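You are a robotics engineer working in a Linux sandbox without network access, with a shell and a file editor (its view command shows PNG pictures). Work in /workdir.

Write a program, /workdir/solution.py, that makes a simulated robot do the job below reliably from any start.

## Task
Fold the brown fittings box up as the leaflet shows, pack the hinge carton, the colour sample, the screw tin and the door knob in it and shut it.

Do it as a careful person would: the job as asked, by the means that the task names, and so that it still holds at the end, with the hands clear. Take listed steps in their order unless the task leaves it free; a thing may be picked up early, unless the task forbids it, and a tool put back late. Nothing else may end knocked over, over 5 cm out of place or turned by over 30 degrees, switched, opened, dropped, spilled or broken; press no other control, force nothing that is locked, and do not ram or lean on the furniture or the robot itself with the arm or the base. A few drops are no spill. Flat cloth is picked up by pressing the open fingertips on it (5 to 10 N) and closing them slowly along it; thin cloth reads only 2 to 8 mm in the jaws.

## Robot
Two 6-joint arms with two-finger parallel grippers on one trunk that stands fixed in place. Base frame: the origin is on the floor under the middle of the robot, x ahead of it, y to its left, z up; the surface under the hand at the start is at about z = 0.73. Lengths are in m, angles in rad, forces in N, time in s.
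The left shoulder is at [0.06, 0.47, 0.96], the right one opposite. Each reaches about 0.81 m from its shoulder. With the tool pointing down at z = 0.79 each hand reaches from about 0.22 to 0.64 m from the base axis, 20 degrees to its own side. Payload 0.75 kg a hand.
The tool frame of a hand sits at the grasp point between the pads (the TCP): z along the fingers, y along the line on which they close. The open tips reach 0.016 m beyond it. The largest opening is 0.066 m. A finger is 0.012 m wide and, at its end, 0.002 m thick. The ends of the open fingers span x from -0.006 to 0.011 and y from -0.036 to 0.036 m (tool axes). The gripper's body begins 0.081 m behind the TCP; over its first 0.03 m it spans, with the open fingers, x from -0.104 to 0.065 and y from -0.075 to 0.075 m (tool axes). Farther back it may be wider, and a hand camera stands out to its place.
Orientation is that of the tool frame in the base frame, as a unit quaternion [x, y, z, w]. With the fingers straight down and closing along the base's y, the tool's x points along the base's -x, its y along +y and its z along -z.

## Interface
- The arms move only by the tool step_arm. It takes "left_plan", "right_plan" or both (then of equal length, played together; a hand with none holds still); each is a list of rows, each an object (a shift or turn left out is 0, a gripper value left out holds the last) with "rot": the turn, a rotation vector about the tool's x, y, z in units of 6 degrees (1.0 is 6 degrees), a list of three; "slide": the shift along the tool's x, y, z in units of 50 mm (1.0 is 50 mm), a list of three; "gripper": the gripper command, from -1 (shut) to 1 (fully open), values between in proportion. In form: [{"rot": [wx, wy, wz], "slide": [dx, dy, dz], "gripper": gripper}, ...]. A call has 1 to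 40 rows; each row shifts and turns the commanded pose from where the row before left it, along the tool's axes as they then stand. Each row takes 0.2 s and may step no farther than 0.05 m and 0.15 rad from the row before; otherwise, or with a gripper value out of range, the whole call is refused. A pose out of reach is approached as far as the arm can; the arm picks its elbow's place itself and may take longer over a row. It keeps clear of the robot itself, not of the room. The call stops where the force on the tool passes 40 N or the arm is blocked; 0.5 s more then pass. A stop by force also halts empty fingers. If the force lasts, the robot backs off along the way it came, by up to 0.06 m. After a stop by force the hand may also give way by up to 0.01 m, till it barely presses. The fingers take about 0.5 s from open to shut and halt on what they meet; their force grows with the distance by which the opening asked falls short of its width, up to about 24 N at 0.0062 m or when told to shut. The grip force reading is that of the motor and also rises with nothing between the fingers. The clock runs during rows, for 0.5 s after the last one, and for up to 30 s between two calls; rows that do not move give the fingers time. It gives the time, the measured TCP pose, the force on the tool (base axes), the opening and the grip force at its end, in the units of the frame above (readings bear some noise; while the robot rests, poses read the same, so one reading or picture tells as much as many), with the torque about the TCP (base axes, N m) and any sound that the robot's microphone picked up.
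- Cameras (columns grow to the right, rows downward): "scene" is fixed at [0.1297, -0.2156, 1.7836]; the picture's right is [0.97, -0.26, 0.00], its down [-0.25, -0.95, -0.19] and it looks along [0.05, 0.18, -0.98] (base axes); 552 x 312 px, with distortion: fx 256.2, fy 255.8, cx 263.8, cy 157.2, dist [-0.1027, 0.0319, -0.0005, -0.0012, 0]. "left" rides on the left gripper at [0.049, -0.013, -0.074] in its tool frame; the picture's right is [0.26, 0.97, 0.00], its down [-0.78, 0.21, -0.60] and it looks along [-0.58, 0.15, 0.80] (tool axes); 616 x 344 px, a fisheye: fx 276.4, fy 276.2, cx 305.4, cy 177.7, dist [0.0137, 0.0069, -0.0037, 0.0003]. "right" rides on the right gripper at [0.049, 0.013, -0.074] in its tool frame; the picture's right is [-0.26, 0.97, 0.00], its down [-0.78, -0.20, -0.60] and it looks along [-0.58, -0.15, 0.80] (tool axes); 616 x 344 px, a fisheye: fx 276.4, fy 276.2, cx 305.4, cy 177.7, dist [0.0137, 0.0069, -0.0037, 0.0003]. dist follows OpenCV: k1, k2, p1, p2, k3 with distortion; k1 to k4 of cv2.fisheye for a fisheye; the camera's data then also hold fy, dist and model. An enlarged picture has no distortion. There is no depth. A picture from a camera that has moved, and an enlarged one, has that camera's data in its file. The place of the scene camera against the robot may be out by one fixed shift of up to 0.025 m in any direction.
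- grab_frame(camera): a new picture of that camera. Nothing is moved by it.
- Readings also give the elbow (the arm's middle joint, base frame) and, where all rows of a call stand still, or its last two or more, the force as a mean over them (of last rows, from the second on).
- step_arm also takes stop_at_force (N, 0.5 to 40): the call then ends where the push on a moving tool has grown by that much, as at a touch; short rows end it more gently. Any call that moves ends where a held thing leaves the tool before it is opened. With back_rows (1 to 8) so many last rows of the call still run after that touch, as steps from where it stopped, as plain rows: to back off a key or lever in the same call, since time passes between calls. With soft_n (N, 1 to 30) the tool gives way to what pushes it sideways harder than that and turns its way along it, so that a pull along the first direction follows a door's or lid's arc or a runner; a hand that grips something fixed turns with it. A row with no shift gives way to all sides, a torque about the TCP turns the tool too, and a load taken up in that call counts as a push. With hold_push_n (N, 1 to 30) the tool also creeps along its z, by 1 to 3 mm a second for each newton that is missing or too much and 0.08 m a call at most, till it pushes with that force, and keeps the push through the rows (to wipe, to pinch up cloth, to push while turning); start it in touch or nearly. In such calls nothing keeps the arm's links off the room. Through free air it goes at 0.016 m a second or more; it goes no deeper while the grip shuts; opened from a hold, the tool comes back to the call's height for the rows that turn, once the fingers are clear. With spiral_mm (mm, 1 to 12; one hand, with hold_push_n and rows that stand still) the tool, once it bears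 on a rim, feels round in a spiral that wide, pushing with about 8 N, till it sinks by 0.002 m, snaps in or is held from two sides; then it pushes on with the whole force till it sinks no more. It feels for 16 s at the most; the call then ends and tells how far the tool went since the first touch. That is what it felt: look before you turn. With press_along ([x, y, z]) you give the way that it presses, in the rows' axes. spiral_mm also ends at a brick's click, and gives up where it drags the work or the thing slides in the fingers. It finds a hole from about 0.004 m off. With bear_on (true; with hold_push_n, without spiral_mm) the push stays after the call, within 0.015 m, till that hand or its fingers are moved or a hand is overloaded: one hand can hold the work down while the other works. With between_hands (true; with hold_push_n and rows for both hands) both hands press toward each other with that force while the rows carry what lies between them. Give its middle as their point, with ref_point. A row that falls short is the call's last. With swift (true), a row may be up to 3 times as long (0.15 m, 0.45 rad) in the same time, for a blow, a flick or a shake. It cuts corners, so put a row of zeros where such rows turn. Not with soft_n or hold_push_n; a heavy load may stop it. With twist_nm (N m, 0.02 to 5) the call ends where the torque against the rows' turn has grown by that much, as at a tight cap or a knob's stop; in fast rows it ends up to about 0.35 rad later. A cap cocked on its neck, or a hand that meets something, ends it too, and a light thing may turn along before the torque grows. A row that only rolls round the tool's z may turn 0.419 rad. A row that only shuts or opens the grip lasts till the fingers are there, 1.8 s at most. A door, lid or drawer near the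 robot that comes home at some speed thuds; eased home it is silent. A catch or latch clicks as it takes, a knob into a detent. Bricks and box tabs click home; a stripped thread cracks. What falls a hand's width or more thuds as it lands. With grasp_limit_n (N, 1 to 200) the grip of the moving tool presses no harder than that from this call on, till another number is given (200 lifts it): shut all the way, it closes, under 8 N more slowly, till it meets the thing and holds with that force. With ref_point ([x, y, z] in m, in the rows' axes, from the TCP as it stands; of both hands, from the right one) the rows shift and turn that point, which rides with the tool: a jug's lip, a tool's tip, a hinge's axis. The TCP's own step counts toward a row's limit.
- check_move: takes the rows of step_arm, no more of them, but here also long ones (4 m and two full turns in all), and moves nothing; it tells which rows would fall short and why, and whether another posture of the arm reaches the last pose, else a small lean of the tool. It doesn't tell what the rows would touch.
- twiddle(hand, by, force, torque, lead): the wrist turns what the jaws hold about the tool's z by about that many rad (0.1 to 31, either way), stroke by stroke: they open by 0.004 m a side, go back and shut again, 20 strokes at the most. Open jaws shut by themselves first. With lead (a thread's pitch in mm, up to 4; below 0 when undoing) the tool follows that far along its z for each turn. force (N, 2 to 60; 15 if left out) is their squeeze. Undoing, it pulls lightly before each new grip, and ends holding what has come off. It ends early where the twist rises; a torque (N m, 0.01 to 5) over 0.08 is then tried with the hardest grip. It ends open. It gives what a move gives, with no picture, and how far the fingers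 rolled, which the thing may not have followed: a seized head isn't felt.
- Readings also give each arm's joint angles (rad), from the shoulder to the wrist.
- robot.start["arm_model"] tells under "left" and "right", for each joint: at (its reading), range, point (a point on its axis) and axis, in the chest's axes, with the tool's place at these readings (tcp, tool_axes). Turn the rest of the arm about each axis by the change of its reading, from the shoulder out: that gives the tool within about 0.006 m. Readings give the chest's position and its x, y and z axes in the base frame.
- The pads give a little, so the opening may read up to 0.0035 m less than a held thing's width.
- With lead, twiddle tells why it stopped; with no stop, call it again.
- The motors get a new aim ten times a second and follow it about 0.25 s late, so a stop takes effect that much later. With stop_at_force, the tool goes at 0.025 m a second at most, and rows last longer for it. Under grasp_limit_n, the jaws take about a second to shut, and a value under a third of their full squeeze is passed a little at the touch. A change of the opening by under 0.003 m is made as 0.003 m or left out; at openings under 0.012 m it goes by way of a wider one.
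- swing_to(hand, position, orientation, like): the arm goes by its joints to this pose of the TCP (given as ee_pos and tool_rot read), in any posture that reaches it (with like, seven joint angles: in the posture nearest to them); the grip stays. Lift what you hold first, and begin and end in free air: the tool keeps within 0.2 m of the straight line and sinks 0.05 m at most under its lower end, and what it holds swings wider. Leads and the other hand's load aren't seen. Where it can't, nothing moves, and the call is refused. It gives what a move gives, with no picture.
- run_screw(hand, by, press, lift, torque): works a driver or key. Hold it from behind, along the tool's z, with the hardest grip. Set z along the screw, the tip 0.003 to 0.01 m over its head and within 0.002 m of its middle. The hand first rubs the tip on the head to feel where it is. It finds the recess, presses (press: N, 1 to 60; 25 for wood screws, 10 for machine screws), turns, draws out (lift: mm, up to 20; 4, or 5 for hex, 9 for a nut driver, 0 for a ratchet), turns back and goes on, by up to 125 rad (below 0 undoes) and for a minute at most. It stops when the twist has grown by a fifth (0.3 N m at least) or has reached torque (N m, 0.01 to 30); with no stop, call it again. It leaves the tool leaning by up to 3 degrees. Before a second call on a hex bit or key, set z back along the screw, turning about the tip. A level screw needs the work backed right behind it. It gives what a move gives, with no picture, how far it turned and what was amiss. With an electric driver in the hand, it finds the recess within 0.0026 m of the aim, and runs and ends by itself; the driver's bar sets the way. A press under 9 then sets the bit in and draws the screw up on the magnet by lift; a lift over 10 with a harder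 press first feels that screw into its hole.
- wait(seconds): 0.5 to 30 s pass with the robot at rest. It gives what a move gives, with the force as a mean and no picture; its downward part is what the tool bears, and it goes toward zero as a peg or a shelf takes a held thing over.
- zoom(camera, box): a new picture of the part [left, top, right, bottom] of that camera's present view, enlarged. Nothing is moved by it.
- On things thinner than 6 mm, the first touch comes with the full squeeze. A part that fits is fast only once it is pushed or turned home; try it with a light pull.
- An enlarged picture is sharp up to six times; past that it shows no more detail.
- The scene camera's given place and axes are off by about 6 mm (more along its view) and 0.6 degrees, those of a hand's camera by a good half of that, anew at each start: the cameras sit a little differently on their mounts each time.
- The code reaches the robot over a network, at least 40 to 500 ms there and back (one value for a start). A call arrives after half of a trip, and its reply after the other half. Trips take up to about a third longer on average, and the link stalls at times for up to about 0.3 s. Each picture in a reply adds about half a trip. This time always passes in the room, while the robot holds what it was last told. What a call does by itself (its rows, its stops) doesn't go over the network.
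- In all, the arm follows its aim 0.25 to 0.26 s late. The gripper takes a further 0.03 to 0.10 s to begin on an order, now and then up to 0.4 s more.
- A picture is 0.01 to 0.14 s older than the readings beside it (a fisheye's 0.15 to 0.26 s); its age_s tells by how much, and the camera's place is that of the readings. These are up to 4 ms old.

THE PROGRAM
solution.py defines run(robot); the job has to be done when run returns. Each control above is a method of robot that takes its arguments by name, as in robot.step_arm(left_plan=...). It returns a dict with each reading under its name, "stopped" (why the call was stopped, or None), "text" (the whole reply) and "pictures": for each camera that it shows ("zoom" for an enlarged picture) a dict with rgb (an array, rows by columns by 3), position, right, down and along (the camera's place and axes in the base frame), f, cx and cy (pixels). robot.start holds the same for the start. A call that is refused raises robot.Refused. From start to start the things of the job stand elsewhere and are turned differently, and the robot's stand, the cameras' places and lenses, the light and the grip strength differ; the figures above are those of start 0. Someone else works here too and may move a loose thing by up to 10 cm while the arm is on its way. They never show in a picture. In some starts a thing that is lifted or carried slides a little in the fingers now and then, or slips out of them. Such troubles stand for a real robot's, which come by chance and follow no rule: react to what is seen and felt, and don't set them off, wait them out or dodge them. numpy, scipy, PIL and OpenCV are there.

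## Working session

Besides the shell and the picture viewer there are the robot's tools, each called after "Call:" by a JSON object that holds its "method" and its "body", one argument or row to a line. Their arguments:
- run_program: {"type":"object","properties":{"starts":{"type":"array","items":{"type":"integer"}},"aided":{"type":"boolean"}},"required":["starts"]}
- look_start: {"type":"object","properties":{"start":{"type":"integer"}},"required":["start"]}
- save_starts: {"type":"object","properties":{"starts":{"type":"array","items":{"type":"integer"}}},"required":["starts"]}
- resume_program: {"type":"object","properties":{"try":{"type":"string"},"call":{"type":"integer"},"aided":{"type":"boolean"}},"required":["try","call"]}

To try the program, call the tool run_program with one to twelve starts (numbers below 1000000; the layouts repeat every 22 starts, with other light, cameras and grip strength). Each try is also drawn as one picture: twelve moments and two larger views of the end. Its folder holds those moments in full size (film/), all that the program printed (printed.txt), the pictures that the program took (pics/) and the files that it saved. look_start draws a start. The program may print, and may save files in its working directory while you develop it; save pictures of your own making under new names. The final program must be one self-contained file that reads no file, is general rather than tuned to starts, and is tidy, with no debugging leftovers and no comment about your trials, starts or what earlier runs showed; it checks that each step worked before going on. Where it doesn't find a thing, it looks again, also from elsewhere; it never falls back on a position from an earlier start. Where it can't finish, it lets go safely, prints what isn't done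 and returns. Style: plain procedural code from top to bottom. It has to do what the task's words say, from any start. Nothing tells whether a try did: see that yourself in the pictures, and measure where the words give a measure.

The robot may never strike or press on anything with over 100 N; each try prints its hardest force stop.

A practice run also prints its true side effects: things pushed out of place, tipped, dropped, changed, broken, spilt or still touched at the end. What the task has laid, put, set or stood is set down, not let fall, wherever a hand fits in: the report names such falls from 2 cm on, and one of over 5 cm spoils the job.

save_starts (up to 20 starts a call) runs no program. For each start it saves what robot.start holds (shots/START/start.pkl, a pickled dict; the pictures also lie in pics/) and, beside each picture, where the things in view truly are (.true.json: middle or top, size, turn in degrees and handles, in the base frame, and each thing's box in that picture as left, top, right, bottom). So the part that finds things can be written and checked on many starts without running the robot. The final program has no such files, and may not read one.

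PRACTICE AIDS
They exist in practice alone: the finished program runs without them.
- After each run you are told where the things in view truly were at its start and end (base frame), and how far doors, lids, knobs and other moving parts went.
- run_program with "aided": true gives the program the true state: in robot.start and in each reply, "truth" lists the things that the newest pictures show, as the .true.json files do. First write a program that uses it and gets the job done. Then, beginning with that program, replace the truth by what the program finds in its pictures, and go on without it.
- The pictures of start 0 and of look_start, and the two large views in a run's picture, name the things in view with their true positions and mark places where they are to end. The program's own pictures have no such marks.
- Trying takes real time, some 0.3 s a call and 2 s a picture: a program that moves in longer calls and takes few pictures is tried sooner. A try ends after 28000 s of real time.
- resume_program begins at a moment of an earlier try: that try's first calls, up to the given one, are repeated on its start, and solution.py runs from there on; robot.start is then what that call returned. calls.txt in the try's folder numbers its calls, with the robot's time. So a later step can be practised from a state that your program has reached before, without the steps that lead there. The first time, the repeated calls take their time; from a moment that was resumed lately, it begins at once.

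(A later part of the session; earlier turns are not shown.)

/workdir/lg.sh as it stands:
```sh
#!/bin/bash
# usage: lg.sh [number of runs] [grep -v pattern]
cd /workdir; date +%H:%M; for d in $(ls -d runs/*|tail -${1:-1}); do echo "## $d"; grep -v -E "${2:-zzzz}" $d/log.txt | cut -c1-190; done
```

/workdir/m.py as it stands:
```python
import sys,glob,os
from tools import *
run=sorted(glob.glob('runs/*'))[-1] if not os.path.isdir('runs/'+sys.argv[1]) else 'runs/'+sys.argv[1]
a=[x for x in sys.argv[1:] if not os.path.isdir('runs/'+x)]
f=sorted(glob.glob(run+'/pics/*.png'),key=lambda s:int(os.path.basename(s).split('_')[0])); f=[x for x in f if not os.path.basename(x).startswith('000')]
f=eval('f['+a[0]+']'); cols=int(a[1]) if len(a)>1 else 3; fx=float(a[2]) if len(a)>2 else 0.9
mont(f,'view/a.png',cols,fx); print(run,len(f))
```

```bash
cd /workdir && ./lg.sh 4
```

```text
02:25
## runs/059_start11
#29 t52 calibrated box 312 -30 89.2 err -6.6 -0.5 0.2 
left off [ 0.5  0.1  0.1 -0.8  1.1 -1.7] mount [ 48.1 -13.2 -73.9] colours 0.14 -0.00
right off [-0.6  0.   0.4  2.4  1.6  0.4] mount [ 45.9  13.4 -72.2] colours 0.16 0.02
scene {'error': array([-9.2, 23.9, -6.6, -0.2,  0.2, -0. ]), 'card': np.float32(0.17974466), 'table': np.float32(0.034326006)}
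   spot screw tin scene [640. 102.] err [ 2. 15.] 0
   spot hinge carton scene [ 376. -433.] err [-8.  3.] 2
   spot colour sample scene [ 262. -467.] err [-8.  1.] -2
   spot door knob left [294. 352.] err [-7.  0.] 0
MARK surveyed call 36 t66
END t66 calls 36 cpu 9
## runs/059_start12
   no sighting left
#29 t61 calibrated box 427 -104 57.9 err -2.2 -3.1 -1.1 
left off [-0.8 -0.2  0.1  3.9 -0.6 -0.8] mount [ 50.5 -11.9 -76.1] colours 0.14 -0.00
right off [-2.4 -0.6  0.7  4.7  0.9 -2.4] mount [ 50.1  15.4 -71.5] colours 0.14 0.00
scene {'error': array([-10.2,  12.4,  -8.4,   0. ,  -0.2,  -0.5]), 'card': np.float32(0.13993129), 'table': np.float32(-0.0026152648)}
   spot screw tin scene [413. 237.] err [ 3. -2.] 0
   spot door knob scene [565. 247.] err [ 1. -4.] 0
   spot hinge carton scene [ 581. -529.] err [-6. -3.] -1
   spot colour sample scene [ 404. -476.] err [-7.  0.] 1
MARK surveyed call 32 t63
END t63 calls 32 cpu 9
## runs/059_start14
#29 t64 calibrated box 470 -38 278.2 err -2.1 2.3 0.2 
left off [-0.5  0.  -0.1  1.1  1.3 -4.1] mount [ 49.3 -11.1 -69.5] colours 0.14 -0.01
right off [-0.7  0.  -0.1  2.8  0.7  2.3] mount [ 48.4  14.4 -74.1] colours 0.13 -0.01
scene {'error': array([-8.8, -4.1, -1.9,  0.5, -0.3,  0.2]), 'card': np.float32(0.13769808), 'table': np.float32(-0.0066628596)}
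   spot screw tin scene [639. 296.] err [-5. -1.] 0
   spot door knob scene [436. 337.] err [-5. -3.] 0
   spot hinge carton scene [ 399. -344.] err [-1.  3.] 2
   spot colour sample scene [ 406. -490.] err [-2.  1.] 0
MARK surveyed call 32 t66
END t66 calls 32 cpu 9
## runs/059_start21
#29 t57 calibrated box 425 -127 280.9 err -1.9 3.3 -0.1 
left off [ 2.7  0.5 -0.1 -7.4 -0.3 -0.1] mount [ 50.1  -7.2 -73.9] colours 0.13 -0.00
right off [ 1.1 -0.1  0.3 -2.1 -0.2  3.2] mount [ 49.6  14.2 -73.2] colours 0.14 -0.00
scene {'error': array([-7.4, 15.1,  5.3, -0.3, -0. , -0.4]), 'card': np.float32(0.12557238), 'table': np.float32(-0.027695345)}
   spot screw tin scene [383. 296.] err [1. 4.] 0
   spot hinge carton scene [ 298. -420.] err [-1.  4.] 0
   spot colour sample scene [ 489. -591.] err [-3.  5.] 0
   spot door knob scene [239.  12.] err [-1.  3.] 0
MARK surveyed call 33 t59
END t59 calls 33 cpu 9
```

```bash
cd /workdir && ls runs/059_start11/pics | grep png | tr '\n' ' ' && python3 m.py 059_start11 '[-5:]' 3 0.9
```

```text
000_left.png 000_right.png 000_scene.png 002_zoom.png 003_zoom.png 006_left.png 007_right.png 010_left.png 011_right.png 014_left.png 015_right.png 018_left.png 019_right.png 022_left.png 023_right.png 025_left.png 027_right.png 029_left.png 030_right.png 033_left.png 034_right.png 036_zoom.png 039_zoom.png 040_zoom.png 041_zoom.png 044_left.png Traceback (most recent call last):
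  File "/workdir/m.py", line 6, in <module>
    f=eval('f['+a[0]+']'); cols=int(a[1]) if len(a)>1 else 3; fx=float(a[2]) if len(a)>2 else 0.9
  File "<string>", line 1
    f[[-5:]]
         ^
SyntaxError: invalid syntax
```

View /workdir/view/a.png

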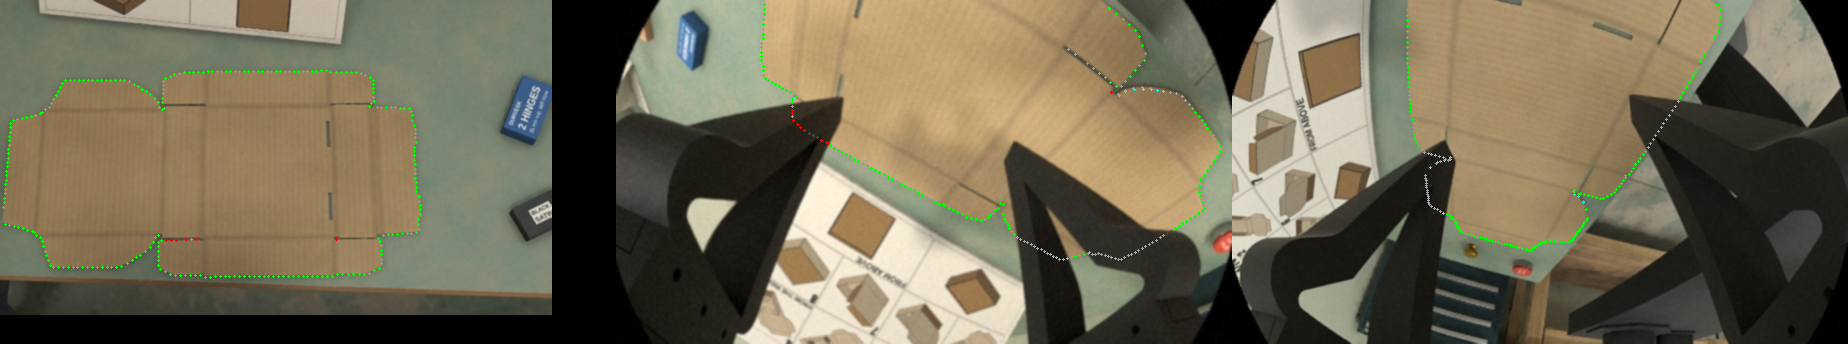

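```bash
cd /workdir && python3 m.py 059_start11 '-5:' 3 0.9
```

```text
runs/059_start11 5
```

View /workdir/view/a.png

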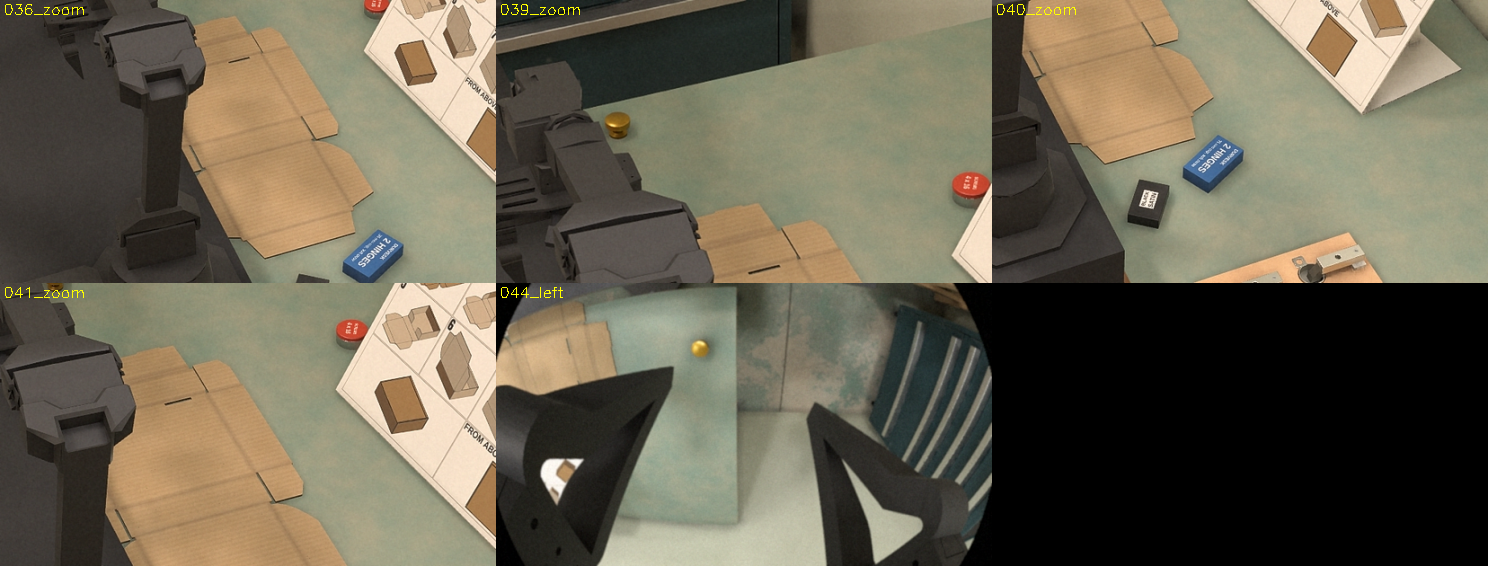

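```bash
cd /workdir && cut -c1-150 runs/057*/log.txt | head -70; sed -n 1,200p dev/lib2.py | grep -n -A32 "^def go" | cut -c1-220 | head -60
```

```text
#17  box [0.387, 0.04, 0.732] -180.0 0 
     settle [ 0.2 -2.4  0.1] [-2.3  1.3 -5.9]
     settle [-2.3  1.3 -5.9] [-1.   1.4 -1.1]
     settle [-1.   1.4 -1.1] [ 2.4 -0.8  3.1]
hold r tip [-52.8  23.6   6.6] err [ 2.2 -1.4  0.6] rot [-0.2 -0.7  0.4] F [ 3.  4. 25.] w 0.0
down l tip [149.1  56.3   0.3] err [0.6 1.3 0.3] rot [ 0. -0.  0.] F [-8.  5.  7.] w 65.1
touch l tip [146.4  57.1   1. ] err [3.9 2.1 1. ] rot [-0.2 -0.5 -0.1] F [10. -7. -1.] w 65.9
push l tip [142.   56.5   1. ] err [-0.5  1.5  1. ] rot [-0.3 -0.2 -0.1] F [16. -6. -2.] w 65.9
push l tip [141.7  57.7   1.3] err [-0.8  2.7  1.3] rot [-0.5  0.2  0. ] F [9. 4. 3.] w 65.9
a6 l tip [140.7  59.3   1. ] err [-1.6  4.3 -4.3] rot [-0.3  0.7  0.3] F [21. -4. -2.] w 65.9
#28  box [0.387, 0.043, 0.731] -180.0 0 
a12 l tip [140.   59.7   0.9] err [-1.7  4.7 -9.7] rot [-0.2  0.9  0.3] F [22. -4. -3.] w 65.9
#30  box [0.386, 0.043, 0.731] -179.0 0 
a20 l tip [138.6  61.    4.3] err [ -1.2   6.  -13.2] rot [0.  1.4 0.4] F [22. -6. -4.] w 65.9
#32  box [0.385, 0.044, 0.731] -179.0 0 ls=3.7
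a30 l tip [135.6  63.5  15.9] err [-0.7  8.5 -9.6] rot [0.2 1.4 0.5] F [18. -5. -5.] w 65.9
#34  box [0.385, 0.044, 0.731] -179.0 0 ls=17.3
a45 l tip [112.6  43.3  28.1] err [-15.9 -11.7  -8. ] rot [ 0.4  1.2 -1.8] F [ 8. -7. -3.] w 65.6
#36  box [0.385, 0.044, 0.731] -179.0 0 ls=2.0
#38  box [0.385, 0.044, 0.731] -179.0 0 ls=2.0
#41 after box [0.383, 0.042, 0.732] -178.0 0 ls=2.0
hold r tip [57.5 24.2  6.9] err [ 2.5 -0.8  0.9] rot [-0.2 -0.8  0.1] F [ 4.  6. 28.] w 0.0
down l tip [-148.1   56.3   -1.6] err [ 0.4  1.3 -1.6] rot [ 0.3 -0.4 -0.3] F [-1.  1. 11.] w 65.6
touch l tip [-147.7   56.7   -1.5] err [-5.2  1.7 -1.5] rot [ 0.6 -0.1 -0.4] F [-6.  7. 10.] w 65.1
push l tip [-140.3   58.9   -2. ] err [ 2.2  3.9 -2. ] rot [ 0.5 -0.4 -0.1] F [-9.  4.  5.] w 65.9
push l tip [-140.5   58.3   -1.7] err [ 2.   3.3 -1.7] rot [ 0.5 -0.5 -0.2] F [-13.   3.  -1.] w 65.9
a6 l tip [-138.4   59.1   -1.8] err [ 3.9  4.1 -7.1] rot [ 0.6 -0.9 -0.6] F [-11.  -1.  -3.] w 65.9
#50  box [0.387, 0.043, 0.731] -178.0 0 ls=2.0
a12 l tip [-138.5   59.4    1. ] err [ 3.1  4.4 -9.6] rot [ 0.7 -0.9 -0.6] F [-10.  -4.  -6.] w 65.9
#52  box [0.387, 0.042, 0.731] -178.0 0 ls=2.0 rs=3.5
a20 l tip [-137.5   61.2    6.3] err [  2.4   6.2 -11.2] rot [ 1.2 -0.6 -0. ] F [-10.  -3.  -7.] w 65.9
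#54  box [0.387, 0.043, 0.731] -179.0 0 ls=2.0 rs=10.0
a30 l tip [-133.5   60.8   18.6] err [ 2.8  5.8 -6.9] rot [ 1.2 -0.6 -0.6] F [-9. -0. -7.] w 65.9
#56  box [0.387, 0.043, 0.731] -179.0 0 ls=2.0 rs=23.2
a45 l tip [-128.2   61.4   28.4] err [ 0.3  6.4 -7.7] rot [ 1.4 -0.4 -0.5] F [-6.  1. -7.] w 65.9
#58  box [0.387, 0.043, 0.731] -179.0 0 ls=2.0 rs=36.3
#60  box [0.391, 0.04, 0.731] -179.0 0 ls=2.1 rs=62.3
#63 after box [0.387, 0.037, 0.732] -179.0 0 ls=2.1 rs=28.1
MARK ploughed call 64
45:def go(ways={},v=25,w=6,g=30,grip={},still=0,press={},free=False,**kw):
46-    S['press'].update(press); S['w'].update(grip)
47-    P={h:densify((*aim(h),S['w'][h]),way,v/1000,np.radians(w),g) for h,way in ways.items()}
48-    for h in list(grip)+list(press): P.setdefault(h,[(*aim(h),S['w'][h])])
49-    n=max(len(p) for p in P.values())+still
50-    for h in P: P[h]+=[P[h][-1]]*(n-len(P[h]))
51-    if S.get('dry'):
52-        for i in range(n):
53-            for h in P:
54-                q=ik(h,*P[h][i][:2],S['q'][h])
55-                if np.abs(q-S['q'][h]).max()>0.35: log('   jump',h,q-S['q'][h])
56-                S['q'][h]=q; S['w'][h]=P[h][i][2]
57-            watch()
58-        S['rows']=S.get('rows',0)+n
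59-        S['last']={h+k:v for h in HANDS for k,v in (('_joint angles',np.insert(S['q'][h]-S['off'][h],2,0)),('_grip_width',S['w'][h]/1000),('_wrist_force',np.zeros(3)))}
60-        return {'stopped':None}
61-    for h in P:
62-        ws=[r[2] for r in P[h]]
63-        for i in range(n-2,-1,-1):
64-            if abs(ws[i]-ws[i+1])<3.2 : ws[i]=ws[i+1]
65-        P[h]=[(p,R,wn) for (p,R,_),wn in zip(P[h],ws)]
66-    i=0
67-    while i<n:
68-        plans={}
69-        for h in P:
70-            p,R=S['cmd'][h]; rows=[]
71-            for pn,Rn,wn in P[h][i:i+40]:
72-                q=ik(h,pn,Rn,S['q'][h])
73-                if np.any(q<LIM[:,0]) or np.any(q>LIM[:,1]): log('LIMIT',h,q); raise RuntimeError('limit %s %s'%(h,q))
74-                dq=q-S['q'][h]; S['trim'][h]*=np.exp(-np.abs(dq)/0.1)
75-                d=S['dir'][h]=np.clip(S['dir'][h]+dq/0.002,-1,1); S['q'][h]=q; S['w'][h]=wn
76-                ax,pt,pp,RR=chain(h,q); Fp=S['A']@np.array(S['press'].get(h,(0,0,0)),float)
77-                if np.linalg.norm(Fp)>11: d=0*d
```

```bash
cd /workdir && grep -l "MARK" runs/*/log.txt | while read f; do echo $f $(grep MARK $f | awk '{print $2}' | tr '\n' ' '); done | tail -12; grep -A200 "MARK ears" runs/05[0-4]*/log.txt -h | grep -v settle | sed -E 's/ (ls|rs|lbe|rbe)=-?[0-9.]+//g; s/box \[[^]]*\] //; s/rot \[[^]]*\] //' | cut -c1-120 | head -50
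```

```text
runs/049_start9/log.txt top rolled
runs/050_start9/log.txt back
runs/051_start9/log.txt wings flap packed 68
runs/053_start9/log.txt wings flap packed 68 shut
runs/054_start9/log.txt 68 shut
runs/055_start9/log.txt 68 shut
runs/056_start9/log.txt ploughed
runs/057_start9/log.txt ploughed
runs/059_start11/log.txt surveyed
runs/059_start12/log.txt surveyed
runs/059_start14/log.txt surveyed
runs/059_start21/log.txt surveyed
```

```bash
cd /workdir && f(){ grep -v settle $1 | sed -E "s/ ($2)=-?[0-9.]+//g; s/box \[[^]]*\] //; s/rot \[[^]]*\] //" | cut -c1-130; }; for r in runs/04[5-8]*; do echo $r $(grep MARK $r/log.txt | awk '{print $2}'); done; f runs/048_start9/log.txt 'ls|rs|lbe|rbe' | tail -32 | head -14; echo; f runs/049_start9/log.txt 'ls|rs|lbe|rbe' | grep -v "^[a-z0-9]* [lr] tip" | head -34
```

```text
runs/045_start9 rolled
runs/046_start9 inner lifted rolled
runs/047_start9 rolled
runs/048_start9 top rolled
#342 e 177.0 0 iw=85.0 lfe=86.8 rfe=87.8 wt=76.7
   w 0.0 f 25
f l tip [33.9 82.9  8.5] err [-1.1 -0.6 -3.5] F [ 4. -3.  9.] w 0.0
#344 f 177.0 0 iw=101.0 rfe=88.2 wt=83.3
   w 0.0 f 24
light l tip [32.  84.2  8.9] err [-3.   0.7 -3.1] F [-4.  2.  5.] w 0.0
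#346 light 177.0 0 iw=100.1 rfe=88.3 wt=83.3
MARK top call 351
top r tip [-61.8  77.8  48.4] err [-1.8 -6.2 -9.6] F [1. 1. 3.] w 0.0
   w 0.0 f 25
p5 l tip [32.9 83.5  9.9] err [-2.1  0.  -2.1] F [-2.  1.  5.] w 0.0
#353 p5 177.0 0 iw=99.9 wt=83.3
top r tip [-63.2  73.4  38.2] err [ -3.2 -10.6 -19.8] F [-1. -1.  6.] w 0.0
   w 0.0 f 25

#291  175.0 0 fw=29.0 iw=5.1 lfe=90.0 rfe=90.3 wt=38.9
   w 40.5 f 0
#294 a 175.0 0 fw=84.9 iw=7.4 lfe=90.0 rfe=90.3 wt=57.9
   w 44.6 f 0
#296 b 175.0 0 fw=90.5 iw=11.3 lfe=90.1 rfe=90.3 wt=83.0
   w 38.6 f 0
#298 c 175.0 0 fw=90.5 iw=36.3 lfe=90.0 rfe=90.0 wt=98.2
   w 47.3 f 2
#300 c 175.0 0 fw=90.4 iw=35.4 lfe=89.9 rfe=89.9 wt=97.5
   w 23.2 f 15
#302 d 175.0 1 bw=0.5 fw=88.8 iw=64.0 lfe=89.5 rfe=89.5 wt=95.9
   w 18.4 f 23
#304 e 175.0 1 bw=1.1 fw=88.7 iw=84.8 lfe=89.5 rfe=89.5 wt=81.8
   w 8.4 f 19
#306 f 175.0 0 fw=89.8 iw=105.4 lfe=89.6 rfe=89.6 wt=74.9
   w 8.4 f 18
#308 light 175.0 0 fw=89.8 iw=103.9 lfe=89.6 rfe=89.6 wt=76.4
MARK top call 311
   w 8.4 f 18
#313 p5 175.0 0 fw=89.7 iw=102.4 lfe=89.6 rfe=89.6 wt=77.9
   w 8.4 f 18
#315 p10 175.0 0 fw=89.7 iw=100.4 lfe=89.6 rfe=89.6 wt=80.0
   !! ['heard: click, click']
   w 8.4 f 19
#317 p16 175.0 0 fw=90.3 iw=100.1 lfe=89.8 rfe=89.8 wt=80.3
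   w 8.4 f 18
#319 p22 175.0 0 fw=90.5 iw=99.0 lfe=90.0 rfe=90.0 wt=81.5
   w 8.4 f 18
#321 p28 175.0 0 fw=90.5 iw=94.7 lfe=90.0 rfe=90.0 wt=85.8
   w 39.4 f 0
#325 open 175.0 0 fw=89.5 iw=93.1 lfe=89.6 rfe=89.6 wt=86.0
MARK rolled call 325
```

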